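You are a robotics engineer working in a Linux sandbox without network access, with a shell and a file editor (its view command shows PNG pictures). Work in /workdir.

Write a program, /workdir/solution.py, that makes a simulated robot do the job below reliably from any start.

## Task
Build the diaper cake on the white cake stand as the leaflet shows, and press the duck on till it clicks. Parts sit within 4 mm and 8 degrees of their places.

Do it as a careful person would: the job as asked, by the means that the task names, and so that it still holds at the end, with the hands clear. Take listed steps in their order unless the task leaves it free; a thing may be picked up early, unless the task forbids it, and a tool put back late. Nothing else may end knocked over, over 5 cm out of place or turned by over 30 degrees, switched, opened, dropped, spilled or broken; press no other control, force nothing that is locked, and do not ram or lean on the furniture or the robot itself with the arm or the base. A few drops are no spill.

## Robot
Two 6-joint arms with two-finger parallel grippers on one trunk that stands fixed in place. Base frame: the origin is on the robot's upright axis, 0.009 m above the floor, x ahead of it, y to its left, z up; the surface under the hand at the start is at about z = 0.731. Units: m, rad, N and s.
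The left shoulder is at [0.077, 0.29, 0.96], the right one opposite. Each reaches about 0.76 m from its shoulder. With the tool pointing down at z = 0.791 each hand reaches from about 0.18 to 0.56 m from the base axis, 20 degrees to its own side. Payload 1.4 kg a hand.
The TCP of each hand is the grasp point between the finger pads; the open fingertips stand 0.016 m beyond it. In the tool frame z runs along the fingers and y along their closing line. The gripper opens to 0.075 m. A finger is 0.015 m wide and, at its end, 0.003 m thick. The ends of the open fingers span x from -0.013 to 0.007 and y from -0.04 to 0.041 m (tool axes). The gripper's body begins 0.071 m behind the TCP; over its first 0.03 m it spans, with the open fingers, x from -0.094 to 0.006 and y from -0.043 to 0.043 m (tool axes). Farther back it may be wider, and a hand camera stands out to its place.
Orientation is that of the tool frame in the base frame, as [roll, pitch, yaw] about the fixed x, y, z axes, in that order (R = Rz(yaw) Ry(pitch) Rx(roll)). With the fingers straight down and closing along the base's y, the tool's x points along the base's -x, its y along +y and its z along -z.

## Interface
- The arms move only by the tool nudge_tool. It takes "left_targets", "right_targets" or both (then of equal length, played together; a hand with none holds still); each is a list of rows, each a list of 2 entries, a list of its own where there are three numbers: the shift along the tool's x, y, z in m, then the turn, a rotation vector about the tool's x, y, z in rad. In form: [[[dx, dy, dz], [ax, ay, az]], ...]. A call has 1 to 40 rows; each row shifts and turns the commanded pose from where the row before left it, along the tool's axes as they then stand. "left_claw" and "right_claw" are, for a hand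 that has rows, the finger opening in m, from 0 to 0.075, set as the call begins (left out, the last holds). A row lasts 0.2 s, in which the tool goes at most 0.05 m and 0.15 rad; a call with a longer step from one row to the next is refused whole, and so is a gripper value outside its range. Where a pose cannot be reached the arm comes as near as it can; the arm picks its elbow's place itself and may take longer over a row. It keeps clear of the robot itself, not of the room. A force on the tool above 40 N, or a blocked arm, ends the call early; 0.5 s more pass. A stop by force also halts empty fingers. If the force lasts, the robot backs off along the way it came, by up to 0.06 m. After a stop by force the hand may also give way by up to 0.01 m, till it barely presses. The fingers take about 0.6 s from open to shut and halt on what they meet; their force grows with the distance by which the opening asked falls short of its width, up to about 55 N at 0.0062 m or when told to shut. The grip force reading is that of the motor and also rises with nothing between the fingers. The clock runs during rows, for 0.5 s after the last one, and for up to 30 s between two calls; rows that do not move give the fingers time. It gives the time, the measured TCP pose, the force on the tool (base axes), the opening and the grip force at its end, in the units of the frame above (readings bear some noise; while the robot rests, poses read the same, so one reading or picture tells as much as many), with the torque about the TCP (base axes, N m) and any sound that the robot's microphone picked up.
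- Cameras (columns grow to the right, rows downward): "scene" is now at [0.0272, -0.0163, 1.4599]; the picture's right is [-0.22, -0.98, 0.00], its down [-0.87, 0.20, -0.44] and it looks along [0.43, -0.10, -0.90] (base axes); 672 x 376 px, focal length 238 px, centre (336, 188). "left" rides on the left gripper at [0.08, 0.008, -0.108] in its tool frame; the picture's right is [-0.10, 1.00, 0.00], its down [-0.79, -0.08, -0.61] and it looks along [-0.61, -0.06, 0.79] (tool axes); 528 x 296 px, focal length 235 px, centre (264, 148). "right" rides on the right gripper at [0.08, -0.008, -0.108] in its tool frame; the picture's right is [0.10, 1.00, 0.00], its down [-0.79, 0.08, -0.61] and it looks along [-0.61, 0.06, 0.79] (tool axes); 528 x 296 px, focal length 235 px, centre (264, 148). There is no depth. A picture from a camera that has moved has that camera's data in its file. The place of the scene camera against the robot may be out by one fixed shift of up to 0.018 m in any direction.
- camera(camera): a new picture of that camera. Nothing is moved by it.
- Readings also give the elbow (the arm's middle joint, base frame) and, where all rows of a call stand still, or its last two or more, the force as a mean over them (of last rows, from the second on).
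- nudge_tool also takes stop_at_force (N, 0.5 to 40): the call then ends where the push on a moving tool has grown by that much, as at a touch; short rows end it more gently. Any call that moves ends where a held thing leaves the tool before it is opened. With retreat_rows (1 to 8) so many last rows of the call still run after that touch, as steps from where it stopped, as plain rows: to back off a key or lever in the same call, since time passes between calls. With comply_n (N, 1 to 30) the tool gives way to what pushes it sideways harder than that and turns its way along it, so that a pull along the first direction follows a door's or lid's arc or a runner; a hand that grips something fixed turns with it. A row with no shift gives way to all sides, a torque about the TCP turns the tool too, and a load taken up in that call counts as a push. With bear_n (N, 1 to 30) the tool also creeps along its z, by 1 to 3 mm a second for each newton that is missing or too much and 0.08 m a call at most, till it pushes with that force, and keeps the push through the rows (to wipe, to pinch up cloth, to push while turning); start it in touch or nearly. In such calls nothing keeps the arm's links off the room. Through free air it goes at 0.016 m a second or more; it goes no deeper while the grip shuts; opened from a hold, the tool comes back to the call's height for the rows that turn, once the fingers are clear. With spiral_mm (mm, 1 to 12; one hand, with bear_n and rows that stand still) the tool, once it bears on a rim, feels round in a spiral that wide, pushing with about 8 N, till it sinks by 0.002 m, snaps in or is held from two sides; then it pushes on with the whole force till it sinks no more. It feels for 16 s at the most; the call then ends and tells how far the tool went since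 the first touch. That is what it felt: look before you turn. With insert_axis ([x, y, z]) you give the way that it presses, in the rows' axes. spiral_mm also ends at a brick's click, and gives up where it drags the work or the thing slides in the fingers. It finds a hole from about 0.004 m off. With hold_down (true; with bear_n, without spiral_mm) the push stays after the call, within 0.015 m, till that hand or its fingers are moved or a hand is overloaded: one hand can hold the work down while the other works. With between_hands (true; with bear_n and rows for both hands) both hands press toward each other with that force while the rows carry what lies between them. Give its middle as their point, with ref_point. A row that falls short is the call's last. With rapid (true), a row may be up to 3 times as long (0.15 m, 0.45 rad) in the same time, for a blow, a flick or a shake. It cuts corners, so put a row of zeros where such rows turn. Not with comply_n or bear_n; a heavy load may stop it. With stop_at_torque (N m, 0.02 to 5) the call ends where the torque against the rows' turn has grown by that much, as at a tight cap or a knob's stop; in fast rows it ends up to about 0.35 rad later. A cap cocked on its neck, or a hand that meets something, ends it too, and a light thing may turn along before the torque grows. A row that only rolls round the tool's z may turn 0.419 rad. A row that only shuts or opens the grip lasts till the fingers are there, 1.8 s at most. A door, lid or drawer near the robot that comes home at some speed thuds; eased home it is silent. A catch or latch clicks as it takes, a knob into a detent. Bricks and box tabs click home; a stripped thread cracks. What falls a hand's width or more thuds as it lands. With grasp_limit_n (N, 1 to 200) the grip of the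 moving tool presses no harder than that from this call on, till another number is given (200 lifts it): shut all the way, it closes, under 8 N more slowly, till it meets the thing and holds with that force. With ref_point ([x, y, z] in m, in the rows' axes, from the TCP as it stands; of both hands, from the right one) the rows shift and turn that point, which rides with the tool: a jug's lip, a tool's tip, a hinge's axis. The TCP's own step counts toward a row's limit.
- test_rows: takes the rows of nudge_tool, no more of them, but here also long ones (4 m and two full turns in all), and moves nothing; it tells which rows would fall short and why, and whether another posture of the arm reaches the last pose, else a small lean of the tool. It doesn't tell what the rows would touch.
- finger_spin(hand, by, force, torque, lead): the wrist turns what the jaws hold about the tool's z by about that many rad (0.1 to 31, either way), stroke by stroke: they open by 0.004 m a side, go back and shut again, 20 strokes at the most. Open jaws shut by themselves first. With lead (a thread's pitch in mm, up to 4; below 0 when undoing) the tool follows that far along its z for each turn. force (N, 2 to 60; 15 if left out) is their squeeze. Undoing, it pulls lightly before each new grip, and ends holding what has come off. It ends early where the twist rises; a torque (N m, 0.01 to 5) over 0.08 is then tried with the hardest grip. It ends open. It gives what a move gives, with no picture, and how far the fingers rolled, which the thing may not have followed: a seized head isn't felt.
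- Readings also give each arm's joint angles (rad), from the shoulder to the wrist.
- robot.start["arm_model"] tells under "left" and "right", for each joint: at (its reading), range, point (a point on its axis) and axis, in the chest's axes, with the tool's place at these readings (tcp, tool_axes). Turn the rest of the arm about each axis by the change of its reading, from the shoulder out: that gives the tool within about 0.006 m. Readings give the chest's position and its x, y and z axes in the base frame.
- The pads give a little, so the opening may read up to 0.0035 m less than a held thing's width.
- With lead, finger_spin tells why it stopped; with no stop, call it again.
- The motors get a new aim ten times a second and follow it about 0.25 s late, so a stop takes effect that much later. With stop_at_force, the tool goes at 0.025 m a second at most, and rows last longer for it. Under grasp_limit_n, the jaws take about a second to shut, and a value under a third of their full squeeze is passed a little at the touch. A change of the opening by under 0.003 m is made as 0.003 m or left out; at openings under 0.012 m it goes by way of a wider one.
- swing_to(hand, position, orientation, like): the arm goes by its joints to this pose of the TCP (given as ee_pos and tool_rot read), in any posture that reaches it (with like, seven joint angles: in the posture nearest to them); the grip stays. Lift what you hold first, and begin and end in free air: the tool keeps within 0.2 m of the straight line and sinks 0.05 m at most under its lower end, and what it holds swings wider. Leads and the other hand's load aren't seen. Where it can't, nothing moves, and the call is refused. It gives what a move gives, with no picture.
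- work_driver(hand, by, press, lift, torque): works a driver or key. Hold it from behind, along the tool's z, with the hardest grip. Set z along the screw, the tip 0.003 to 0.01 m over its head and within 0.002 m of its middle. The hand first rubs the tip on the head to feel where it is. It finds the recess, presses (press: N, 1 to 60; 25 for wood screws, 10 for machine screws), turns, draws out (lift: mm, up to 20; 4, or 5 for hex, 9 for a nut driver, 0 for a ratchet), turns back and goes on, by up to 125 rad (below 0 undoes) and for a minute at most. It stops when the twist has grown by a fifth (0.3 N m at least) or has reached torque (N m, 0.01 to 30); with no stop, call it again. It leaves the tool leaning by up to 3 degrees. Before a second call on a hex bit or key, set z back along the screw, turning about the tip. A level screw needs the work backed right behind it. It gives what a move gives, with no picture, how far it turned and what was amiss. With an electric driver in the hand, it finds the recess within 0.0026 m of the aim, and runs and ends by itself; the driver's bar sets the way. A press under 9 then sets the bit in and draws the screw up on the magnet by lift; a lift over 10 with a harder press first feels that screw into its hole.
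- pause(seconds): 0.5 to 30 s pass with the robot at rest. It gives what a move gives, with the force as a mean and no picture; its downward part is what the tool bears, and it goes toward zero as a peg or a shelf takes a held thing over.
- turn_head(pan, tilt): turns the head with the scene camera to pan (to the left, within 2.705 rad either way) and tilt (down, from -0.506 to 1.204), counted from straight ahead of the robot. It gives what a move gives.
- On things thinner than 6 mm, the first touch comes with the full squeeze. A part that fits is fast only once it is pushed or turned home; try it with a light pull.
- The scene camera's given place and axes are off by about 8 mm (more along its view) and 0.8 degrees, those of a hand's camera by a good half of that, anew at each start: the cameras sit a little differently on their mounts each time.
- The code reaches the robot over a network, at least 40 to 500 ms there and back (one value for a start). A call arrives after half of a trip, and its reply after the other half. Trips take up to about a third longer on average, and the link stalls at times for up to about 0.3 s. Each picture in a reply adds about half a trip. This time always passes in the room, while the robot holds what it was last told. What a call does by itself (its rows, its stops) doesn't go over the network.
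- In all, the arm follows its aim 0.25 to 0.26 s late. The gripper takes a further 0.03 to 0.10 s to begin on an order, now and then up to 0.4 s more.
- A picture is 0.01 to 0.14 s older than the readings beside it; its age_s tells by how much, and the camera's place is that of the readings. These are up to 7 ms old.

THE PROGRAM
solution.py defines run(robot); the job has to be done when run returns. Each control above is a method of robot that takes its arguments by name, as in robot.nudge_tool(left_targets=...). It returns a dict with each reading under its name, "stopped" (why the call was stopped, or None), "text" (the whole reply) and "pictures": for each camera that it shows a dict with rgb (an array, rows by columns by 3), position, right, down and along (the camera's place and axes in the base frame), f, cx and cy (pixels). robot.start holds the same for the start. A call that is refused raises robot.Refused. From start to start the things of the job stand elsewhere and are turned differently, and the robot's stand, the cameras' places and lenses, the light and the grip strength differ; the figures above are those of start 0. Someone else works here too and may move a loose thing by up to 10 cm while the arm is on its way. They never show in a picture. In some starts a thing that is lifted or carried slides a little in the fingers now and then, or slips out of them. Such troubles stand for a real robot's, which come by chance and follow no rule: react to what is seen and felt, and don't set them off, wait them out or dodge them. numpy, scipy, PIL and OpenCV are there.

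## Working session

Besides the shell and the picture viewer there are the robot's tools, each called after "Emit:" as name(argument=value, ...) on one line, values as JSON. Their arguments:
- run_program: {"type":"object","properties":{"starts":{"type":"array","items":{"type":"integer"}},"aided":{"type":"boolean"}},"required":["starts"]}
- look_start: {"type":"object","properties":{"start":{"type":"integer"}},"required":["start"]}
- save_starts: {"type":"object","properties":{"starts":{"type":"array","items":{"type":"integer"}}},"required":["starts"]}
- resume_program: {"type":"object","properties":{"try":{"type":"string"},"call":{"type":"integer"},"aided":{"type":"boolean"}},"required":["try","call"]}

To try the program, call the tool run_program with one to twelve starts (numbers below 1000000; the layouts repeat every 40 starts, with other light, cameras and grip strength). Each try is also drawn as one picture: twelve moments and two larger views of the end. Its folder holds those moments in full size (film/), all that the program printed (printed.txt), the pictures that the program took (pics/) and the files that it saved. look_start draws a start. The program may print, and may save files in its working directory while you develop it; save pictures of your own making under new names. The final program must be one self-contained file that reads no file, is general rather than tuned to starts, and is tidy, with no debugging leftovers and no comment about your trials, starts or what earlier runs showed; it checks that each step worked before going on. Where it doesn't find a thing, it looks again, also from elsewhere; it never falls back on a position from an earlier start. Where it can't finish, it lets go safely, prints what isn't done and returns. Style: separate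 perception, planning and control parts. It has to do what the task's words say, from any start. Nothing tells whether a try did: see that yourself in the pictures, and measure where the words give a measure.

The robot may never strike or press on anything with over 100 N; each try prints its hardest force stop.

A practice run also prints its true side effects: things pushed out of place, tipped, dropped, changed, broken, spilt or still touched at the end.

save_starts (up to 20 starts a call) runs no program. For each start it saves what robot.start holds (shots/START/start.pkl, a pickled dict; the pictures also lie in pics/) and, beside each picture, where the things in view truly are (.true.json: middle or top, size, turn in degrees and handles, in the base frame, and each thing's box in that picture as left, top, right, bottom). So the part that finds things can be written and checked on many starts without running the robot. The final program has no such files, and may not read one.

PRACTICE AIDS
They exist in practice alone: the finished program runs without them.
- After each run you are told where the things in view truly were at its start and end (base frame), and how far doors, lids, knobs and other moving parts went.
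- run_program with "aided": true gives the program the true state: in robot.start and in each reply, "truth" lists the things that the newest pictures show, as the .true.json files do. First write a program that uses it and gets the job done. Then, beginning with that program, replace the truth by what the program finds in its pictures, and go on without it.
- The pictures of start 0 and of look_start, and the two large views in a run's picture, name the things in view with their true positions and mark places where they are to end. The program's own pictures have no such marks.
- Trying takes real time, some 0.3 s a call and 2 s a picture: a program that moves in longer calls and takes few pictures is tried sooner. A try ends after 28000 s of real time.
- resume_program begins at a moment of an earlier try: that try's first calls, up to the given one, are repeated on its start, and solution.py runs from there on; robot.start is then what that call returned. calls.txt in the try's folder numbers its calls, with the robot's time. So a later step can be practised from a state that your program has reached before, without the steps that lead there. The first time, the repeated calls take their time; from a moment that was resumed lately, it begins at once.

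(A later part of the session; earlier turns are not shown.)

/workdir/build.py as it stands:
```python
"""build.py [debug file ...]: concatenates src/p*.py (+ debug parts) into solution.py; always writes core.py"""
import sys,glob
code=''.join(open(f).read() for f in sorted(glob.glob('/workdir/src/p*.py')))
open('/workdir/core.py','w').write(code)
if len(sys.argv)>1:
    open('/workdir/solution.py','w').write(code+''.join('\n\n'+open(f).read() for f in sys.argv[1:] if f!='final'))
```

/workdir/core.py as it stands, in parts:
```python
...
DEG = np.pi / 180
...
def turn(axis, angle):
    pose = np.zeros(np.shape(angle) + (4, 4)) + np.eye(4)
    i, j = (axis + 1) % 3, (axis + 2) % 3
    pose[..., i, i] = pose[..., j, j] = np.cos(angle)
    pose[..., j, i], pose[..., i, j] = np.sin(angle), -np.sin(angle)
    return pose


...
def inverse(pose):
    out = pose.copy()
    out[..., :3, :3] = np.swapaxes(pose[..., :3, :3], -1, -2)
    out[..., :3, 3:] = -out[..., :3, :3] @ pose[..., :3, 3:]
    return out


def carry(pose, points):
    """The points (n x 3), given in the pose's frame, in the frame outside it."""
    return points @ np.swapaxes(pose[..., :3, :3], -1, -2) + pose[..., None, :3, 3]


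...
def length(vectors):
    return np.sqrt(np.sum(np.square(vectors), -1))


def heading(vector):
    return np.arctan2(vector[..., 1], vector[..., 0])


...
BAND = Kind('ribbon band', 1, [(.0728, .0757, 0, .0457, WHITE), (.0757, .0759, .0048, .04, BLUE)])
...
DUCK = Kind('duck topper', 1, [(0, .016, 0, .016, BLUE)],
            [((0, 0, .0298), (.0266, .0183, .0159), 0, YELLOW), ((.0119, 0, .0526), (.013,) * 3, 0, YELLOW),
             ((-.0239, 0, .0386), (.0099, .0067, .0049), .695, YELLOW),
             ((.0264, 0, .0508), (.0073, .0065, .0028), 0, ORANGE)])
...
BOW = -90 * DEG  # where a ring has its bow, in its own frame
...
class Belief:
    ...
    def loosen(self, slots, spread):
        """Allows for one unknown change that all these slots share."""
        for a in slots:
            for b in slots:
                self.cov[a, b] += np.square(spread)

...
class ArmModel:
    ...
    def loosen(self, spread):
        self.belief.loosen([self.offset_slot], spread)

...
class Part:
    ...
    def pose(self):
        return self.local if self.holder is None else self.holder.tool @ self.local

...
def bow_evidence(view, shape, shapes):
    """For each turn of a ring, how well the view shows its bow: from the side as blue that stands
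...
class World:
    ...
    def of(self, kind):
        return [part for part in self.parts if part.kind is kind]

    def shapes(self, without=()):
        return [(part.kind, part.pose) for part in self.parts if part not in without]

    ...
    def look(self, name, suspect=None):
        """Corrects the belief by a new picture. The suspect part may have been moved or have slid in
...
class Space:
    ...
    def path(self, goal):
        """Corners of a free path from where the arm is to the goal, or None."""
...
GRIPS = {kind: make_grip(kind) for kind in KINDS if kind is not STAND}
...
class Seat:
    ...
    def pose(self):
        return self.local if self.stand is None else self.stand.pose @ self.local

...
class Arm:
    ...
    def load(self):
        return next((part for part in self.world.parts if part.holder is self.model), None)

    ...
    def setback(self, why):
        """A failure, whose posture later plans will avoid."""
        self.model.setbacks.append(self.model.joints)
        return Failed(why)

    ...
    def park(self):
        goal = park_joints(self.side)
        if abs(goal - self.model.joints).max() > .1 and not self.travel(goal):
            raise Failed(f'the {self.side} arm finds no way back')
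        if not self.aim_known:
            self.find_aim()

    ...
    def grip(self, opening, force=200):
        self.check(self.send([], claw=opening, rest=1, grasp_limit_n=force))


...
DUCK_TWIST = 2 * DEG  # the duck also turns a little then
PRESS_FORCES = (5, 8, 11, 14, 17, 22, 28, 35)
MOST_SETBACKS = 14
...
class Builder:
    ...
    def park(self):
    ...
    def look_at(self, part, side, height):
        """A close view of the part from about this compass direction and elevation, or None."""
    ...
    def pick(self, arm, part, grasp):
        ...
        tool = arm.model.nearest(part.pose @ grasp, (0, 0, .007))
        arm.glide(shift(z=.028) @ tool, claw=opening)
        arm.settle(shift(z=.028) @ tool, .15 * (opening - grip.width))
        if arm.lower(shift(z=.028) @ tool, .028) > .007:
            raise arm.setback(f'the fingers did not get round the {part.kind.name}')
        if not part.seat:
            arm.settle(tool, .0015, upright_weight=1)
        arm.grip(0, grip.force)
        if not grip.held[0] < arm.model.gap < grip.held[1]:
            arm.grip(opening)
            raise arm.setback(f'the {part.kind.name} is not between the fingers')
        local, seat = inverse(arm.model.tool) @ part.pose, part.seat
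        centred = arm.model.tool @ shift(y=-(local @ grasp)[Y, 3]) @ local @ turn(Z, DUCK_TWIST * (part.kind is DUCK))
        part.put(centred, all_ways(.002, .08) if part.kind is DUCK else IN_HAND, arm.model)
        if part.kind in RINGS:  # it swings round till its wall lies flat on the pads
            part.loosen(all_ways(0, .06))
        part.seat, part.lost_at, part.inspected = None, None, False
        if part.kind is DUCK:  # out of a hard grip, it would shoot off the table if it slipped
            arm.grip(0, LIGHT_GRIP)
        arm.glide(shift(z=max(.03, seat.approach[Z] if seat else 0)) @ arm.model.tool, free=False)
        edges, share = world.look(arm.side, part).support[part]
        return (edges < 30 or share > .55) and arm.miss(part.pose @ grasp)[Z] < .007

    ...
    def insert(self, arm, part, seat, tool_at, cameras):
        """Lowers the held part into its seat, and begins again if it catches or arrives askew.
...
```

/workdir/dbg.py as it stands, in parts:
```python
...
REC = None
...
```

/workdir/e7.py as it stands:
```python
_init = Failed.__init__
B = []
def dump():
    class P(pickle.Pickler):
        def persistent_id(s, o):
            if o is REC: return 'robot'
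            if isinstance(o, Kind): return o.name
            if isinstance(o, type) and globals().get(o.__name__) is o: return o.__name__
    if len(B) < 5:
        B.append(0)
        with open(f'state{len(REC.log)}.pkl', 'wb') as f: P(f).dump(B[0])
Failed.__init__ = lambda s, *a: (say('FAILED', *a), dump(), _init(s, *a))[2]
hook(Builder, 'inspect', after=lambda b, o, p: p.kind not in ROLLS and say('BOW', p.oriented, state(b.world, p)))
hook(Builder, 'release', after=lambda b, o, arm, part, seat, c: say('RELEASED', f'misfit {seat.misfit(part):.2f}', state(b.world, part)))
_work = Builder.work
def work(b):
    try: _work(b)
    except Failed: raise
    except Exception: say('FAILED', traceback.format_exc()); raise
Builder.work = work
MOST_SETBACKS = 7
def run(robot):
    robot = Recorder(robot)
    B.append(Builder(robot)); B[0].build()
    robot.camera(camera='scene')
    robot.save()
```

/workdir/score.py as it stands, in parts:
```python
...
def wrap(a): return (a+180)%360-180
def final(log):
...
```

```bash
cd /workdir && cat > /tmp/e.py <<'E'
import sys; sys.path.insert(0,'/workdir'); from ed import *
sub('p5', """        if not grip.held[0] < arm.model.gap < grip.held[1]:
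            arm.grip(opening)
            raise arm.setback(f'the {part.kind.name} is not between the fingers')
""", """        least = DUCK_HELD_SQUARELY if part.kind is DUCK and abs(grasp[X, Y]) > .9 else grip.held[0]
        if not least < arm.model.gap < grip.held[1]:
            arm.grip(opening)
            part.loosen(part.doubt / 2)
            raise arm.setback(f'the {part.kind.name} is not squarely between the fingers')
""")
sub('p5', """PRESS_FORCES =""", """DUCK_HELD_SQUARELY = 0.0505  # with less of an opening, a hard grip on chest and rump can squeeze it out
PRESS_FORCES =""")
sub('p5', """            if part.kind is DUCK:
                arm.grip(0, GRIPS[DUCK].force)""", """            if part.kind is DUCK and arm.model.gap > DUCK_HELD_SQUARELY:
                arm.grip(0, GRIPS[DUCK].force)""")
E
python /tmp/e.py; python build.py >/dev/null; cat score.py; cat > t_by.py <<'E'
from tools import *
import glob,os
E=[]
for d in sorted(glob.glob('runs/053*')+glob.glob('runs/052*')+glob.glob('runs/051*')+glob.glob('runs/049*')):
    log,looks=pickle.load(open(d+'/log.pkl','rb'))
    bows=[int(l.split()[0]) for l in open(d+'/trace.txt') if ' BOW ' in l and 'ribbon' in l]
    l=[l for l in looks if l[0]>bows[-1] and l[1]=='scene']
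    if not l: continue
    def gauge(l):
        A=[];B=[]
        for n,p in l[4]:
            c=np.array([t['centre'][:2] for t in l[5] if t['name']==n]).reshape(-1,2)
            if len(c) and p[2,2]>.99 and ('roll' in n or 'stand' in n) and length(c-p[:2,3]).min()<.025: A.append(p[:2,3]@[1,1j]);B.append(c[length(c-p[:2,3]).argmin()]@[1,1j])
        A,B=np.array(A),np.array(B);return np.angle(np.vdot(A-A.mean(),B-B.mean()))/DEG
    g=gauge(l[0]);P=[p for n,p in l[0][4] if n=='ribbon band']
    if not P or P[0][2,3]<.01: continue
    est=heading(P[0][:3,0])/DEG+g
    tr=[t['yaw'] for x in looks if x[0]>=bows[-1] for t in x[5] if t['name']=='ribbon band']
    nv=sum(1 for x in looks if bows[-1]-14<x[0]<=bows[-1])
    E.append(wrap((est-tr[0])*DEG)/DEG)
    print(d[5:],bows[-1],f'gauge {g:.1f} est {est:.1f} err {E[-1]:.1f}',[y for y,_ in itertools.groupby(tr)])
print(np.mean(E),np.std(E))
E
python t_by.py
```

```text
"""score.py RUN [starts]: true final errors from an aided run's log"""
import pickle,sys,glob,numpy as np
D=np.pi/180
def wrap(a): return (a+180)%360-180
def final(log):
    S=None;rolls={'diaper roll':[],'terry roll':[]};one={}
    for n,kw,o in log:
        T=o.get('truth') or [];s=[t for t in T if t['name']=='cake stand']
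        if not s: continue
        S=s[0]
        for t in T:
            d=(np.array(t['centre'])-S['centre'])*1e3+[0,0,105];c=complex(*d[:2])*np.exp(-1j*S['yaw']*D)
            if t['name'] in rolls and abs(c)<65 and abs(d[2]-(63.5 if 'diaper' in t['name'] else 152.5))<6:
                rolls[t['name']]=[r for r in rolls[t['name']] if abs(r[0]-c)>20]+[(c,t['tilt'])]
            elif t['name'] in ('ribbon band','cake tier','duck topper'):
                y=t['yaw']-S['yaw'];one[t['name']]=(c-{'r':-3j,'c':-1j,'d':.7}[t['name'][0]]*np.exp(1j*y*D),d[2]-{'r':39,'c':128,'d':232}[t['name'][0]],y,t['tilt'])
    return rolls,one
def errs(rolls,ph):
    return [np.array([abs(c-r*np.exp(1j*(ph+a+np.arange(n)*360/n)*D)).min() for c,_ in rolls[k]]) for k,r,a,n in (('diaper roll',49.7,90,7),('terry roll',31,45,4))]
def report(rolls,one):
    if 'ribbon band' not in one: return 'no band'
    b=one['ribbon band'][2];P=b+np.arange(-10,10,.25)
    ph=P[np.argmin([np.sum(np.concatenate(errs(rolls,p)+[[0]])**2) for p in P])];e=errs(rolls,ph)
    return (f"diapers {e[0].round(1)} terry {e[1].round(1)} (by band's turn max {np.concatenate(errs(rolls,b)+[[0]]).max():.1f}) tilt {max([0]+[t for k in rolls for _,t in rolls[k]])} "
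      +' '.join(f"{k.split()[k[0]!='d']} {abs(v[0]):.1f}/{v[1]:.0f}/{wrap(v[2]-ph):.0f}°" for k,v in one.items()))
if __name__=='__main__':
    for d in sorted(glob.glob(f'runs/{int(sys.argv[1]):03d}_*'),key=lambda d:int(d.split('start')[1])):
        log,looks=pickle.load(open(d+'/log.pkl','rb'));r=final(log)
        print(d.split('start')[1],report(*r),'snap' if any('snap' in (o.get('heard') or '') for _,_,o in log) else 'NO SNAP')
049_start1019 92 gauge 0.3 est 52.2 err 0.2 [52.0]
049_start1021 133 gauge 0.9 est 79.0 err -0.0 [79.0]
049_start1061 83 gauge 0.8 est 47.6 err 0.6 [47.0]
049_start1101 65 gauge 0.5 est 46.6 err 0.6 [46.0, 47.0]
051_start1042 198 gauge -0.2 est 138.9 err 0.9 [138.0]
051_start1045 120 gauge 0.4 est 71.4 err 0.4 [71.0]
051_start1046 241 gauge -0.2 est 138.7 err 0.7 [138.0]
051_start1048 148 gauge -0.6 est 76.6 err 0.6 [76.0]Traceback (most recent call last):
  File "/workdir/t_by.py", line 7, in <module>
    l=[l for l in looks if l[0]>bows[-1] and l[1]=='scene']
                                ~~~~^^^^
IndexError: list index out of range
```

```bash
cd /workdir && sed -i 's/    l=\[l for l in looks if l\[0\]>bows/    if not bows: continue\n&/' t_by.py && python t_by.py | tail -24
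```

```text
051_start1048 148 gauge -0.6 est 76.6 err 0.6 [76.0]
051_start1051 148 gauge -0.2 est 142.9 err 1.9 [141.0]
051_start1052 134 gauge -0.3 est 146.1 err 0.1 [146.0]
052_start1043 135 gauge 0.6 est 88.3 err 0.3 [88.0]
052_start1046 208 gauge -0.4 est 69.7 err -0.3 [70.0]
052_start1048 157 gauge -0.4 est 76.8 err 0.8 [76.0, 77.0]
052_start1049 171 gauge -0.4 est 171.8 err 0.8 [171.0]
052_start1053 125 gauge -0.7 est 46.5 err -0.5 [47.0]
052_start1054 127 gauge -0.8 est 151.2 err 0.2 [151.0]
052_start1055 131 gauge -0.4 est 157.8 err -0.2 [158.0, 157.0, 158.0, 159.0, 158.0]
052_start1056 198 gauge -1.3 est 127.4 err -0.6 [128.0]
053_start2001 81 gauge 0.3 est 156.1 err 1.1 [155.0, 156.0]
053_start2004 107 gauge 0.3 est 52.2 err 0.2 [52.0, 51.0]
053_start2007 68 gauge 0.1 est 143.0 err 0.0 [143.0, 142.0, 143.0, 142.0, 143.0, 142.0]
053_start2010 103 gauge 0.3 est 146.4 err -0.6 [147.0]
053_start2013 88 gauge -0.1 est 49.9 err -0.1 [50.0]
053_start2016 80 gauge -1.1 est 124.9 err -1.1 [126.0]
053_start2019 101 gauge 0.3 est 51.3 err 0.3 [51.0]
053_start2022 115 gauge -0.7 est 140.3 err 0.3 [140.0, 141.0]
053_start2025 68 gauge 0.2 est 136.2 err 1.2 [135.0, 136.0, 135.0]
053_start2028 103 gauge -0.6 est 50.4 err -1.6 [52.0]
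053_start2031 71 gauge -0.8 est 140.2 err 0.2 [140.0]
053_start2034 80 gauge 0.9 est 108.1 err -0.9 [109.0, 108.0]
0.1809707760203662 0.7164598041348795
```

```bash
cd /workdir && cat > t_hist.py <<'E'
import pickle,sys,numpy as np
from score import *
np.set_printoptions(precision=1,suppress=True,linewidth=200)
run=int(sys.argv[1])
for s in sys.argv[2:]:
    d=f'runs/{run:03d}_start{s}';log,looks=pickle.load(open(d+'/log.pkl','rb'));print('==',s)
    ev=[l.split() for l in open(d+'/trace.txt') if ' PICK ' in l]+[[len(log),'END','','']]
    b=final(log)[1]['ribbon band'][2]
    for e in ev:
        i=int(e[0]);rolls,one=final(log[:i+4]);row=[]
        for k,r,a,n in (('diaper roll',49.7,90,7),('terry roll',31,45,4)):
            seats=np.exp(1j*(b+a+np.arange(n)*360/n)*D);o=['    .    ']*n
            for c,_ in rolls[k]:
                j=abs(c-r*seats).argmin();x=c/seats[j]-r;o[j]=f'{x.real:4.1f}/{x.imag:4.1f}'
            row+=o+['|']
        if rolls['diaper roll']: print(f'{i:4d}',*row,e[3][:5], 'seated' if len(e)>8 and ('63.]' in e or '152.]' in e) else '')
E
python t_hist.py 53 2025 2028 2010 | awk 'length($0)<10 || !seen[substr($0,5)]++'
```

```text
== 2025
 106     .         .     -1.4/ 2.0     .         .         .         .     |     .         .         .         .     | diape 
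 157     .      1.0/ 3.3 -1.1/ 3.4     .         .         .         .     |     .         .         .         .     | diape seated
 198     .     -0.3/ 0.5 -1.1/ 3.4     .         .         .         .     |     .         .         .         .     | diape 
 236  0.5/ 2.1 -0.3/ 0.5 -1.1/ 3.4     .         .         .         .     |     .         .         .         .     | diape 
 272  0.5/ 2.1 -0.3/ 0.5 -0.2/ 3.9  1.9/ 2.1     .         .         .     |     .         .         .         .     | diape 
 310  0.5/ 2.1 -0.3/ 0.5 -0.2/ 3.9  1.9/ 2.1 -0.1/ 0.4     .         .     |     .         .         .         .     | diape 
 344  0.5/ 2.1 -0.3/ 0.5 -0.2/ 3.9  1.9/ 2.1 -0.1/ 0.4     .      0.5/ 0.6 |     .         .         .         .     | diape 
 382  0.5/ 2.1 -0.3/ 0.5 -0.2/ 3.9  1.9/ 2.1 -0.1/ 0.4 -1.2/ 3.8  1.4/ 1.7 |     .         .         .         .     | diape seated
 422  1.2/ 4.2 -0.2/ 1.5 -0.2/ 3.9  1.9/ 2.1 -0.1/ 0.4 -1.2/ 0.2  1.7/ 7.8 |     .         .         .         .     | diape seated
 465  1.2/ 4.2 -0.2/ 1.5 -0.2/ 3.9  1.9/ 2.1 -0.1/ 0.4 -0.6/ 1.0 -1.7/ 2.4 |     .         .         .         .     | cake 
 540  1.2/ 4.2 -0.2/ 1.5 -0.2/ 3.9  1.9/ 2.1 -0.1/ 0.4 -0.6/ 1.0 -1.7/ 2.4 |     .         .         .         .     | terry 
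 574  1.2/ 4.2 -0.2/ 1.5 -0.2/ 3.9  1.9/ 2.1 -0.1/ 0.4 -0.6/ 1.0 -1.7/ 2.4 |     .         .      0.0/ 3.0     .     | terry 
 609  1.2/ 4.2 -0.2/ 1.5 -0.2/ 3.9  1.9/ 2.1 -0.1/ 0.4 -0.6/ 1.0 -1.7/ 2.4 |     .     -2.0/-0.0  0.0/ 3.0     .     | terry 
 646  1.2/ 4.2 -0.2/ 1.5 -0.2/ 3.9  1.9/ 2.1 -0.1/ 0.4 -0.6/ 1.0 -1.6/ 1.4 |     .     -2.0/-0.0  0.0/ 3.0 -1.0/ 0.0 | terry 
 684  1.2/ 4.2 -0.2/ 1.5 -0.2/ 3.9  1.9/ 2.1 -0.1/ 0.4 -0.6/ 1.0 -1.7/ 2.4 | -1.0/ 1.0 -1.0/ 1.0  0.0/ 3.0 -1.0/ 0.0 | duck 
 737  1.2/ 4.2 -0.2/ 1.5 -0.2/ 3.9  1.9/ 2.1 -0.1/ 0.4 -1.2/ 0.2 -1.6/ 1.4 | -1.0/ 1.0 -1.0/ 1.0  0.0/ 3.0 -1.0/ 0.0 | duck 
 809  1.9/ 4.9  0.8/ 1.4 -0.2/ 3.9  1.6/ 1.1 -1.0/ 0.1 -2.0/ 0.7 -1.7/ 2.4 | -1.0/ 2.0  0.0/ 1.0  0.0/ 2.0 -2.0/ 0.0 |  
== 2028
 143     .         .         .         .     -1.2/-1.7     .         .     |     .         .         .         .     | diape 
 182     .         .         .         .     -1.2/-1.7 -1.9/-1.5     .     |     .         .         .         .     | diape 
 220     .         .         .      0.8/-1.5 -1.2/-1.7 -1.9/-1.5     .     |     .         .         .         .     | diape 
 256     .         .      0.3/-3.0  0.8/-1.5 -1.2/-1.7 -1.9/-1.5     .     |     .         .         .         .     | diape 
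 293     .         .      0.3/-3.0  0.8/-1.5 -1.2/-1.7 -1.1/-2.1 -0.7/-0.5 |     .         .         .         .     | diape 
 334 -0.1/-1.8     .      0.3/-3.0  0.8/-1.5 -1.2/-1.7 -1.1/-2.1 -0.7/-1.5 |     .         .         .         .     | diape 
 377  0.6/-2.6  0.6/-4.8  0.3/-3.0  0.8/-1.5 -1.2/-1.7 -1.1/-2.1 -0.7/-1.5 |     .         .         .         .     | diape seated
 424  1.2/-3.4 -0.2/-3.6  0.3/-3.0  0.8/-1.5 -1.2/-1.7 -1.1/-2.1 -0.7/-1.5 |     .         .         .         .     | cake 
 476  1.2/-3.4 -0.2/-3.6  0.3/-3.0  0.8/-1.5 -1.2/-1.7 -1.1/-2.1 -0.7/-1.5 |     .         .         .         .     | terry 
 516  1.2/-3.4 -0.2/-3.6  0.3/-3.0  0.8/-1.5 -1.2/-1.7 -1.1/-2.1 -0.7/-1.5 |     .         .         .      1.0/-1.9 | terry 
 551  1.2/-3.4 -0.2/-3.6  0.3/-3.0  0.8/-1.5 -1.2/-1.7 -1.1/-2.1 -0.7/-1.5 | -1.9/-0.6     .         .      1.0/-1.9 | terry 
 588  1.2/-3.4 -0.2/-3.6  0.3/-3.0  0.8/-1.5 -1.2/-1.7 -1.1/-2.1 -0.7/-1.5 | -1.9/-0.6     .      0.0/-1.8  1.0/-1.9 | terry 
 626  1.2/-3.4 -0.2/-3.6  0.3/-3.0  0.8/-1.5 -1.2/-1.7 -1.1/-2.1 -0.7/-1.5 | -1.9/-0.6 -0.9/-0.7  0.0/-1.8  0.0/-1.8 | duck 
 693  0.4/-4.0 -1.2/-3.4 -0.1/-2.1  0.8/-1.5 -1.2/-1.7 -1.1/-2.1 -0.7/-2.5 | -1.0/-1.7 -1.9/-0.6  0.1/-0.8  1.0/-1.9 |  
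== 2010
 147     .         .      0.9/ 1.5     .         .         .         .     |     .         .         .         .     | diape 
 193     .         .      0.6/-0.7 -0.8/-0.4     .         .         .     |     .         .         .         .     | diape 
 233     .     -0.7/-1.6  0.6/-0.7 -0.8/-0.4     .         .         .     |     .         .         .         .     | diape 
 273     .     -0.7/-1.6  0.6/-0.7 -0.8/-0.4  0.8/-0.6     .         .     |     .         .         .         .     | diape 
 312 -1.2/-3.1 -0.7/-1.6  0.6/-0.7 -0.8/-0.4  0.8/-0.6     .         .     |     .         .         .         .     | diape 
 355 -1.2/-3.1 -0.7/-1.6  0.6/-0.7 -0.8/-0.4  0.8/-0.6 -0.2/ 0.7     .     |     .         .         .         .     | diape 
 405 -1.7/-2.2 -0.7/-1.6  0.6/-0.7 -0.8/-0.4  0.8/-0.6 -0.2/-2.1  0.2/-3.9 |     .         .         .         .     | cake 
 490 -1.7/-2.2 -0.7/-1.6  0.6/-0.7 -0.8/-0.4  0.8/-0.6 -0.2/-2.1  0.2/-3.9 |     .         .         .         .     | terry 
 527 -1.7/-2.2 -0.7/-1.6  0.6/-0.7 -0.8/-0.4  0.8/-0.6 -0.2/-2.1  0.2/-3.9 |     .         .      0.4/-1.6     .     | terry 
 564 -1.7/-2.2 -0.7/-1.6  0.6/-0.7 -0.8/-0.4  0.8/-0.6 -0.2/-2.1  0.2/-3.9 |     .     -0.4/-0.4  1.3/-1.8     .     | terry 
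 608 -1.7/-2.2 -0.7/-1.6  0.6/-0.7 -0.8/-0.4  0.8/-0.6 -0.2/-2.1  0.2/-3.9 |     .     -0.4/-0.4  1.3/-1.8 -0.2/ 0.6 | terry 
 648 -1.7/-2.2 -0.7/-1.6  0.6/-0.7 -0.8/-0.4  0.8/-0.6 -0.2/-2.1  0.2/-3.9 |  0.8/ 0.4 -0.4/-0.4  1.3/-1.8 -0.2/ 0.6 | duck 
 741 -1.7/-2.2 -0.7/-1.6  0.6/-0.7 -0.8/-0.4  0.8/-0.6 -0.2/-2.1  0.2/-3.9 |  0.8/ 0.4 -0.4/-0.4  1.3/-1.8 -0.2/ 0.6 |  
```

```bash
cd /workdir && cat > e15.py <<'E'
_choose = Builder.choose_seats
def choose(b):
    _choose(b); b.seats = {BAND: b.seats[BAND]}
Builder.choose_seats = choose
def views(b):
    w = b.world; ring = w.of(BAND)[0]; out = []
    near = heading(-ring.middle); bow = heading(ring.pose[:3, X]) + BOW
    for aside, h in ((10, 45), (70, 45), (-15, 45), (-70, 45), (30, 45), (0, 25), (0, 70), (45, 70), (0, 85)):
        view = b.look_at(ring, bow + np.copysign(1, wrap(near - bow)) * aside * DEG, h * DEG)
        if view:
            eye = carry(inverse(ring.pose @ turn(Z, BOW)), view.eye[None])[0]
            out.append((aside, h, len(REC.log), eye, heading(ring.pose[:3, X]), bow_evidence(view, (ring.kind, ring.pose), w.shapes())))
    b.park(); w.look('scene')
    pickle.dump(out, open('bow.pkl', 'wb'))
Builder.press_duck = views
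E
python build.py dbg.py e7.py e15.py
```

```text
(no output)
```

Emit:
run_program(starts=[2025,2028,2001,2016,2034,1051,2010,2013], aided=true)

```text
start 2025: the program ran to its end; ended at 221 s after 100 calls; force stops 0; side effects: none; picture: runs/054_start2025/film.png
truly, at the start (base frame, m): cake stand middle [0.577, 0.131, 0.854], turned 80.0 degrees; ribbon band middle [0.521, 0.356, 0.772], turned -79.0 degrees; cake tier middle [0.715, -0.069, 0.771], turned -86.0 degrees; diaper roll middle [0.312, 0.218, 0.791], turned -141.0 degrees; diaper roll middle [0.415, 0.007, 0.791], turned -141.0 degrees; diaper roll middle [0.397, 0.317, 0.791], turned -73.0 degrees; diaper roll middle [0.352, 0.079, 0.791], turned 37.0 degrees; diaper roll middle [0.281, 0.327, 0.791], turned -79.0 degrees; diaper roll middle [0.466, 0.497, 0.791], turned -157.0 degrees; diaper roll middle [0.376, 0.402, 0.791], turned 3.0 degrees; terry roll middle [0.496, -0.079, 0.791], turned 94.0 degrees; terry roll middle [0.398, -0.096, 0.791], turned -109.0 degrees; terry roll middle [0.579, -0.204, 0.791], turned 120.0 degrees; terry roll middle [0.465, -0.163, 0.791], turned -29.0 degrees; duck topper middle [0.483, -0.299, 0.765], turned 45.0 degrees
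truly, at the end (base frame, m): cake stand middle [0.577, 0.131, 0.854], turned 80.0 degrees; ribbon band middle [0.579, 0.133, 0.788], turned 138.0 degrees; cake tier middle [0.715, -0.069, 0.771], turned -86.0 degrees; diaper roll middle [0.312, 0.218, 0.791], turned -141.0 degrees; diaper roll middle [0.415, 0.007, 0.791], turned -141.0 degrees; diaper roll middle [0.397, 0.317, 0.791], turned -73.0 degrees; diaper roll middle [0.352, 0.079, 0.791], turned 37.0 degrees; diaper roll middle [0.281, 0.327, 0.791], turned -79.0 degrees; diaper roll middle [0.466, 0.497, 0.791], turned -157.0 degrees; diaper roll middle [0.376, 0.402, 0.791], turned 3.0 degrees; terry roll middle [0.496, -0.079, 0.791], turned 94.0 degrees; terry roll middle [0.398, -0.096, 0.791], turned -109.0 degrees; terry roll middle [0.579, -0.204, 0.791], turned 120.0 degrees; terry roll middle [0.465, -0.163, 0.791], turned -29.0 degrees; duck topper middle [0.483, -0.299, 0.765], turned 45.0 degrees; wide purple spool middle [0.257, 0.737, 0.783], turned 14.0 degrees
Not done: diaper roll: 7 of 7 not in place; cake tier: 1 of 1 not in place; terry roll: 4 of 4 not in place; duck topper: 1 of 1 not in place; the duck has not clicked

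start 2028: the program ran to its end; ended at 305 s after 119 calls; force stops 0; side effects: none; picture: runs/054_start2028/film.png
truly, at the start (base frame, m): cake stand middle [0.544, -0.073, 0.837], turned 116.0 degrees; ribbon band middle [0.556, 0.155, 0.755], turned -72.0 degrees; cake tier middle [0.694, -0.276, 0.754], turned -19.0 degrees; diaper roll middle [0.395, 0.174, 0.774], turned -23.0 degrees; diaper roll middle [0.325, 0.238, 0.774], turned -136.0 degrees; diaper roll middle [0.366, -0.08, 0.774], turned 167.0 degrees; diaper roll middle [0.291, 0.092, 0.774], turned 44.0 degrees; diaper roll middle [0.33, 0.312, 0.774], turned 175.0 degrees; diaper roll middle [0.321, 0.002, 0.774], turned -141.0 degrees; diaper roll middle [0.514, 0.303, 0.774], turned -41.0 degrees; terry roll middle [0.409, -0.24, 0.774], turned 6.0 degrees; terry roll middle [0.295, -0.097, 0.774], turned 106.0 degrees; terry roll middle [0.451, -0.395, 0.774], turned 6.0 degrees; terry roll middle [0.373, -0.402, 0.774], turned 89.0 degrees; duck topper middle [0.51, -0.478, 0.748], turned -70.0 degrees; wide purple spool middle [0.222, 0.516, 0.766], turned 14.0 degrees
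truly, at the end (base frame, m): cake stand middle [0.544, -0.073, 0.837], turned 116.0 degrees; ribbon band middle [0.546, -0.075, 0.771], turned 48.0 degrees; cake tier middle [0.694, -0.276, 0.754], turned -19.0 degrees; diaper roll middle [0.395, 0.174, 0.774], turned -23.0 degrees; diaper roll middle [0.325, 0.238, 0.774], turned -136.0 degrees; diaper roll middle [0.366, -0.08, 0.774], turned 167.0 degrees; diaper roll middle [0.291, 0.092, 0.774], turned 44.0 degrees; diaper roll middle [0.33, 0.312, 0.774], turned 175.0 degrees; diaper roll middle [0.321, 0.002, 0.774], turned -141.0 degrees; diaper roll middle [0.514, 0.303, 0.774], turned -41.0 degrees; terry roll middle [0.409, -0.24, 0.774], turned 6.0 degrees; terry roll middle [0.295, -0.097, 0.774], turned 106.0 degrees; terry roll middle [0.451, -0.395, 0.774], turned 6.0 degrees; terry roll middle [0.373, -0.402, 0.774], turned 89.0 degrees; duck topper middle [0.51, -0.478, 0.748], turned -70.0 degrees; wide purple spool middle [0.222, 0.516, 0.766], turned 14.0 degrees
Not done: diaper roll: 7 of 7 not in place; cake tier: 1 of 1 not in place; terry roll: 4 of 4 not in place; duck topper: 1 of 1 not in place; the duck has not clicked

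start 2001: the program ran to its end; ended at 208 s after 95 calls; force stops 0; side effects: none; picture: runs/054_start2001/film.png
truly, at the start (base frame, m): cake stand middle [0.56, -0.015, 0.855], turned -72.0 degrees; ribbon band middle [0.591, 0.233, 0.773], turned -90.0 degrees; cake tier middle [0.649, -0.324, 0.772], turned -20.0 degrees; diaper roll middle [0.445, 0.155, 0.792], turned -96.0 degrees; diaper roll middle [0.378, 0.317, 0.792], turned 145.0 degrees; diaper roll middle [0.385, -0.157, 0.792], turned 137.0 degrees; diaper roll middle [0.342, 0.113, 0.792], turned -92.0 degrees; diaper roll middle [0.513, 0.386, 0.792], turned -113.0 degrees; diaper roll middle [0.389, 0.049, 0.792], turned -21.0 degrees; diaper roll middle [0.357, 0.199, 0.792], turned -138.0 degrees; terry roll middle [0.434, -0.399, 0.792], turned -80.0 degrees; terry roll middle [0.549, -0.192, 0.792], turned 36.0 degrees; terry roll middle [0.477, -0.228, 0.792], turned 88.0 degrees; terry roll middle [0.46, -0.299, 0.792], turned -87.0 degrees; duck topper middle [0.383, -0.255, 0.766], turned 59.0 degrees
truly, at the end (base frame, m): cake stand middle [0.56, -0.015, 0.855], turned -72.0 degrees; ribbon band middle [0.562, -0.013, 0.789], turned 154.0 degrees; cake tier middle [0.649, -0.324, 0.772], turned -20.0 degrees; diaper roll middle [0.445, 0.155, 0.792], turned -96.0 degrees; diaper roll middle [0.378, 0.317, 0.792], turned 145.0 degrees; diaper roll middle [0.385, -0.157, 0.792], turned 137.0 degrees; diaper roll middle [0.342, 0.113, 0.792], turned -92.0 degrees; diaper roll middle [0.513, 0.386, 0.792], turned -113.0 degrees; diaper roll middle [0.389, 0.049, 0.792], turned -21.0 degrees; diaper roll middle [0.357, 0.199, 0.792], turned -138.0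 degrees; terry roll middle [0.434, -0.399, 0.792], turned -80.0 degrees; terry roll middle [0.549, -0.192, 0.792], turned 36.0 degrees; terry roll middle [0.477, -0.228, 0.792], turned 88.0 degrees; terry roll middle [0.46, -0.299, 0.792], turned -87.0 degrees; duck topper middle [0.383, -0.255, 0.766], turned 59.0 degrees; wide purple spool middle [0.341, 0.615, 0.784], turned 8.0 degrees
Not done: diaper roll: 7 of 7 not in place; cake tier: 1 of 1 not in place; terry roll: 4 of 4 not in place; duck topper: 1 of 1 not in place; the duck has not clicked

start 2016: the program ran to its end; ended at 228 s after 99 calls; force stops 0; side effects: none; picture: runs/054_start2016/film.png
truly, at the start (base frame, m): cake stand middle [0.419, -0.07, 0.84], turned -103.0 degrees; ribbon band middle [0.512, 0.137, 0.758], turned 162.0 degrees; cake tier middle [0.449, -0.287, 0.757], turned 18.0 degrees; diaper roll middle [0.199, -0.139, 0.777], turned 18.0 degrees; diaper roll middle [0.34, 0.268, 0.777], turned 159.0 degrees; diaper roll middle [0.247, -0.065, 0.777], turned 114.0 degrees; diaper roll middle [0.251, 0.123, 0.777], turned 167.0 degrees; diaper roll middle [0.388, 0.34, 0.777], turned 94.0 degrees; diaper roll middle [0.456, 0.3, 0.777], turned -66.0 degrees; diaper roll middle [0.539, 0.359, 0.777], turned 41.0 degrees; terry roll middle [0.342, 0.098, 0.777], turned -36.0 degrees; terry roll middle [0.236, -0.264, 0.777], turned -106.0 degrees; terry roll middle [0.2, -0.423, 0.777], turned -61.0 degrees; terry roll middle [0.203, -0.337, 0.777], turned -72.0 degrees; duck topper middle [0.282, -0.46, 0.751], turned -45.0 degrees
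truly, at the end (base frame, m): cake stand middle [0.419, -0.07, 0.84], turned -103.0 degrees; ribbon band middle [0.42, -0.068, 0.774], turned 129.0 degrees; cake tier middle [0.449, -0.287, 0.757], turned 18.0 degrees; diaper roll middle [0.199, -0.139, 0.777], turned 18.0 degrees; diaper roll middle [0.34, 0.268, 0.777], turned 159.0 degrees; diaper roll middle [0.247, -0.065, 0.777], turned 114.0 degrees; diaper roll middle [0.251, 0.123, 0.777], turned 167.0 degrees; diaper roll middle [0.388, 0.34, 0.777], turned 94.0 degrees; diaper roll middle [0.456, 0.3, 0.777], turned -66.0 degrees; diaper roll middle [0.539, 0.359, 0.777], turned 41.0 degrees; terry roll middle [0.342, 0.098, 0.777], turned -36.0 degrees; terry roll middle [0.236, -0.264, 0.777], turned -106.0 degrees; terry roll middle [0.2, -0.423, 0.777], turned -61.0 degrees; terry roll middle [0.203, -0.337, 0.777], turned -72.0 degrees; duck topper middle [0.282, -0.46, 0.751], turned -45.0 degrees; wide purple spool middle [0.428, 0.637, 0.769], turned -11.0 degrees
Not done: diaper roll: 7 of 7 not in place; cake tier: 1 of 1 not in place; terry roll: 4 of 4 not in place; duck topper: 1 of 1 not in place; the duck has not clicked

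start 2034: the program ran to its end; ended at 400 s after 155 calls; force stops 0; side effects: none; picture: runs/054_start2034/film.png
truly, at the start (base frame, m): cake stand middle [0.485, -0.167, 0.84], turned 86.0 degrees; ribbon band middle [0.544, 0.106, 0.758], turned 78.0 degrees; cake tier middle [0.578, -0.428, 0.757], turned 154.0 degrees; diaper roll middle [0.372, 0.144, 0.778], turned -14.0 degrees; diaper roll middle [0.394, 0.333, 0.778], turned -158.0 degrees; diaper roll middle [0.337, -0.002, 0.778], turned 58.0 degrees; diaper roll middle [0.361, 0.22, 0.778], turned 161.0 degrees; diaper roll middle [0.264, -0.078, 0.778], turned 18.0 degrees; diaper roll middle [0.485, 0.346, 0.778], turned -64.0 degrees; diaper roll middle [0.468, 0.259, 0.778], turned -109.0 degrees; terry roll middle [0.458, -0.372, 0.778], turned 78.0 degrees; terry roll middle [0.251, -0.318, 0.778], turned -105.0 degrees; terry roll middle [0.246, -0.201, 0.778], turned 133.0 degrees; terry roll middle [0.336, -0.17, 0.778], turned 65.0 degrees; duck topper middle [0.291, -0.493, 0.752], turned 20.0 degrees
truly, at the end (base frame, m): cake stand middle [0.485, -0.167, 0.84], turned 86.0 degrees; ribbon band middle [0.487, -0.165, 0.774], turned 134.0 degrees; cake tier middle [0.578, -0.428, 0.757], turned 154.0 degrees; diaper roll middle [0.372, 0.144, 0.778], turned -14.0 degrees; diaper roll middle [0.394, 0.333, 0.778], turned -158.0 degrees; diaper roll middle [0.337, -0.002, 0.778], turned 58.0 degrees; diaper roll middle [0.361, 0.22, 0.778], turned 161.0 degrees; diaper roll middle [0.264, -0.078, 0.778], turned 18.0 degrees; diaper roll middle [0.485, 0.346, 0.778], turned -64.0 degrees; diaper roll middle [0.468, 0.259, 0.778], turned -109.0 degrees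; terry roll middle [0.458, -0.372, 0.778], turned 78.0 degrees; terry roll middle [0.251, -0.318, 0.778], turned -105.0 degrees; terry roll middle [0.246, -0.201, 0.778], turned 133.0 degrees; terry roll middle [0.336, -0.17, 0.778], turned 65.0 degrees; duck topper middle [0.291, -0.493, 0.752], turned 20.0 degrees; wide purple spool middle [0.412, 0.527, 0.77], turned -6.0 degrees
Not done: diaper roll: 7 of 7 not in place; cake tier: 1 of 1 not in place; terry roll: 4 of 4 not in place; duck topper: 1 of 1 not in place; the duck has not clicked

start 1051: the program ran to its end; ended at 259 s after 117 calls; force stops 0; side effects: none; picture: runs/054_start1051/film.png
truly, at the start (base frame, m): cake stand middle [0.575, -0.056, 0.853], turned 92.0 degrees; ribbon band middle [0.607, 0.211, 0.77], turned -90.0 degrees; cake tier middle [0.678, -0.27, 0.769], turned -32.0 degrees; diaper roll middle [0.569, 0.344, 0.79], turned -58.0 degrees; diaper roll middle [0.399, -0.015, 0.79], turned -166.0 degrees; diaper roll middle [0.371, 0.359, 0.79], turned 90.0 degrees; diaper roll middle [0.406, 0.058, 0.79], turned -62.0 degrees; diaper roll middle [0.483, 0.093, 0.79], turned -51.0 degrees; diaper roll middle [0.472, 0.225, 0.79], turned -56.0 degrees; diaper roll middle [0.38, 0.132, 0.79], turned -101.0 degrees; terry roll middle [0.389, -0.257, 0.79], turned -25.0 degrees; terry roll middle [0.411, -0.161, 0.79], turned -99.0 degrees; terry roll middle [0.484, -0.301, 0.79], turned 170.0 degrees; terry roll middle [0.462, -0.38, 0.79], turned -160.0 degrees; duck topper middle [0.575, -0.426, 0.764], turned 54.0 degrees; wide purple spool middle [0.442, 0.639, 0.782], turned 0.0 degrees
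truly, at the end (base frame, m): cake stand middle [0.575, -0.056, 0.853], turned 92.0 degrees; ribbon band middle [0.577, -0.054, 0.786], turned 142.0 degrees; cake tier middle [0.678, -0.27, 0.769], turned -32.0 degrees; diaper roll middle [0.569, 0.344, 0.79], turned -58.0 degrees; diaper roll middle [0.399, -0.015, 0.79], turned -166.0 degrees; diaper roll middle [0.371, 0.359, 0.79], turned 90.0 degrees; diaper roll middle [0.406, 0.058, 0.79], turned -62.0 degrees; diaper roll middle [0.483, 0.093, 0.79], turned -51.0 degrees; diaper roll middle [0.472, 0.225, 0.79], turned -56.0 degrees; diaper roll middle [0.38, 0.132, 0.79], turned -101.0 degrees; terry roll middle [0.389, -0.257, 0.79], turned -25.0 degrees; terry roll middle [0.411, -0.161, 0.79], turned -99.0 degrees; terry roll middle [0.484, -0.301, 0.79], turned 170.0 degrees; terry roll middle [0.462, -0.38, 0.79], turned -160.0 degrees; duck topper middle [0.575, -0.426, 0.764], turned 54.0 degrees; wide purple spool middle [0.442, 0.639, 0.782], turned 0.0 degrees
Not done: diaper roll: 7 of 7 not in place; cake tier: 1 of 1 not in place; terry roll: 4 of 4 not in place; duck topper: 1 of 1 not in place; the duck has not clicked

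start 2010: the program ran to its end; ended at 385 s after 170 calls; force stops 0; side effects: none; picture: runs/054_start2010/film.png
truly, at the start (base frame, m): cake stand middle [0.587, -0.14, 0.849], turned -18.0 degrees; ribbon band middle [0.645, 0.056, 0.767], turned -103.0 degrees; cake tier middle [0.63, -0.444, 0.766], turned -112.0 degrees; diaper roll middle [0.542, 0.177, 0.786], turned 86.0 degrees; diaper roll middle [0.415, 0.03, 0.786], turned -40.0 degrees; diaper roll middle [0.702, 0.173, 0.786], turned -173.0 degrees; diaper roll middle [0.345, -0.057, 0.786], turned -120.0 degrees; diaper roll middle [0.483, 0.126, 0.786], turned 79.0 degrees; diaper roll middle [0.47, 0.254, 0.786], turned -26.0 degrees; diaper roll middle [0.621, 0.308, 0.786], turned 2.0 degrees; terry roll middle [0.367, -0.208, 0.786], turned 42.0 degrees; terry roll middle [0.406, -0.138, 0.786], turned -60.0 degrees; terry roll middle [0.284, -0.434, 0.786], turned 71.0 degrees; terry roll middle [0.471, -0.341, 0.786], turned 159.0 degrees; duck topper middle [0.46, -0.596, 0.76], turned 84.0 degrees; wide purple spool middle [0.583, 0.511, 0.778], turned -13.0 degrees
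truly, at the end (base frame, m): cake stand middle [0.587, -0.139, 0.849], turned -18.0 degrees; ribbon band middle [0.588, -0.137, 0.783], turned 146.0 degrees; cake tier middle [0.63, -0.444, 0.766], turned -112.0 degrees; diaper roll middle [0.542, 0.177, 0.786], turned 86.0 degrees; diaper roll middle [0.415, 0.03, 0.786], turned -40.0 degrees; diaper roll middle [0.702, 0.173, 0.786], turned -173.0 degrees; diaper roll middle [0.345, -0.057, 0.786], turned -120.0 degrees; diaper roll middle [0.483, 0.126, 0.786], turned 79.0 degrees; diaper roll middle [0.47, 0.254, 0.786], turned -26.0 degrees; diaper roll middle [0.621, 0.308, 0.786], turned 2.0 degrees; terry roll middle [0.367, -0.208, 0.786], turned 42.0 degrees; terry roll middle [0.406, -0.138, 0.786], turned -60.0 degrees; terry roll middle [0.284, -0.434, 0.786], turned 71.0 degrees; terry roll middle [0.471, -0.341, 0.786], turned 159.0 degrees; duck topper middle [0.46, -0.596, 0.76], turned 84.0 degrees
Setback: the duck topper is not to be seen
Not done: diaper roll: 7 of 7 not in place; cake tier: 1 of 1 not in place; terry roll: 4 of 4 not in place; duck topper: 1 of 1 not in place; the duck has not clicked

start 2013: the program ran to its end; ended at 223 s after 93 calls; force stops 0; side effects: none; picture: runs/054_start2013/film.png
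truly, at the start (base frame, m): cake stand middle [0.426, -0.142, 0.836], turned -100.0 degrees; ribbon band middle [0.583, 0.121, 0.754], turned 142.0 degrees; cake tier middle [0.631, -0.292, 0.753], turned -162.0 degrees; diaper roll middle [0.342, 0.196, 0.774], turned -26.0 degrees; diaper roll middle [0.417, 0.108, 0.774], turned -73.0 degrees; diaper roll middle [0.538, 0.357, 0.774], turned -112.0 degrees; diaper roll middle [0.297, -0.016, 0.774], turned -26.0 degrees; diaper roll middle [0.444, 0.265, 0.774], turned 94.0 degrees; diaper roll middle [0.391, 0.359, 0.774], turned -163.0 degrees; diaper roll middle [0.42, 0.191, 0.774], turned 24.0 degrees; terry roll middle [0.611, -0.066, 0.774], turned 70.0 degrees; terry roll middle [0.315, -0.294, 0.774], turned 163.0 degrees; terry roll middle [0.269, -0.108, 0.774], turned -45.0 degrees; terry roll middle [0.3, -0.554, 0.774], turned 139.0 degrees; duck topper middle [0.441, -0.372, 0.748], turned -123.0 degrees; wide purple spool middle [0.512, 0.555, 0.766], turned -15.0 degrees
truly, at the end (base frame, m): cake stand middle [0.426, -0.142, 0.836], turned -100.0 degrees; ribbon band middle [0.428, -0.144, 0.77], turned 47.0 degrees; cake tier middle [0.631, -0.292, 0.753], turned -162.0 degrees; diaper roll middle [0.342, 0.196, 0.774], turned -26.0 degrees; diaper roll middle [0.417, 0.108, 0.774], turned -73.0 degrees; diaper roll middle [0.538, 0.357, 0.774], turned -112.0 degrees; diaper roll middle [0.297, -0.016, 0.774], turned -26.0 degrees; diaper roll middle [0.444, 0.265, 0.774], turned 94.0 degrees; diaper roll middle [0.391, 0.359, 0.774], turned -163.0 degrees; diaper roll middle [0.42, 0.191, 0.774], turned 24.0 degrees; terry roll middle [0.611, -0.066, 0.774], turned 70.0 degrees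; terry roll middle [0.315, -0.294, 0.774], turned 163.0 degrees; terry roll middle [0.269, -0.108, 0.774], turned -45.0 degrees; terry roll middle [0.3, -0.554, 0.774], turned 139.0 degrees; duck topper middle [0.441, -0.372, 0.748], turned -123.0 degrees; wide purple spool middle [0.512, 0.555, 0.766], turned -15.0 degrees
Not done: diaper roll: 7 of 7 not in place; cake tier: 1 of 1 not in place; terry roll: 4 of 4 not in place; duck topper: 1 of 1 not in place; the duck has not clicked
```

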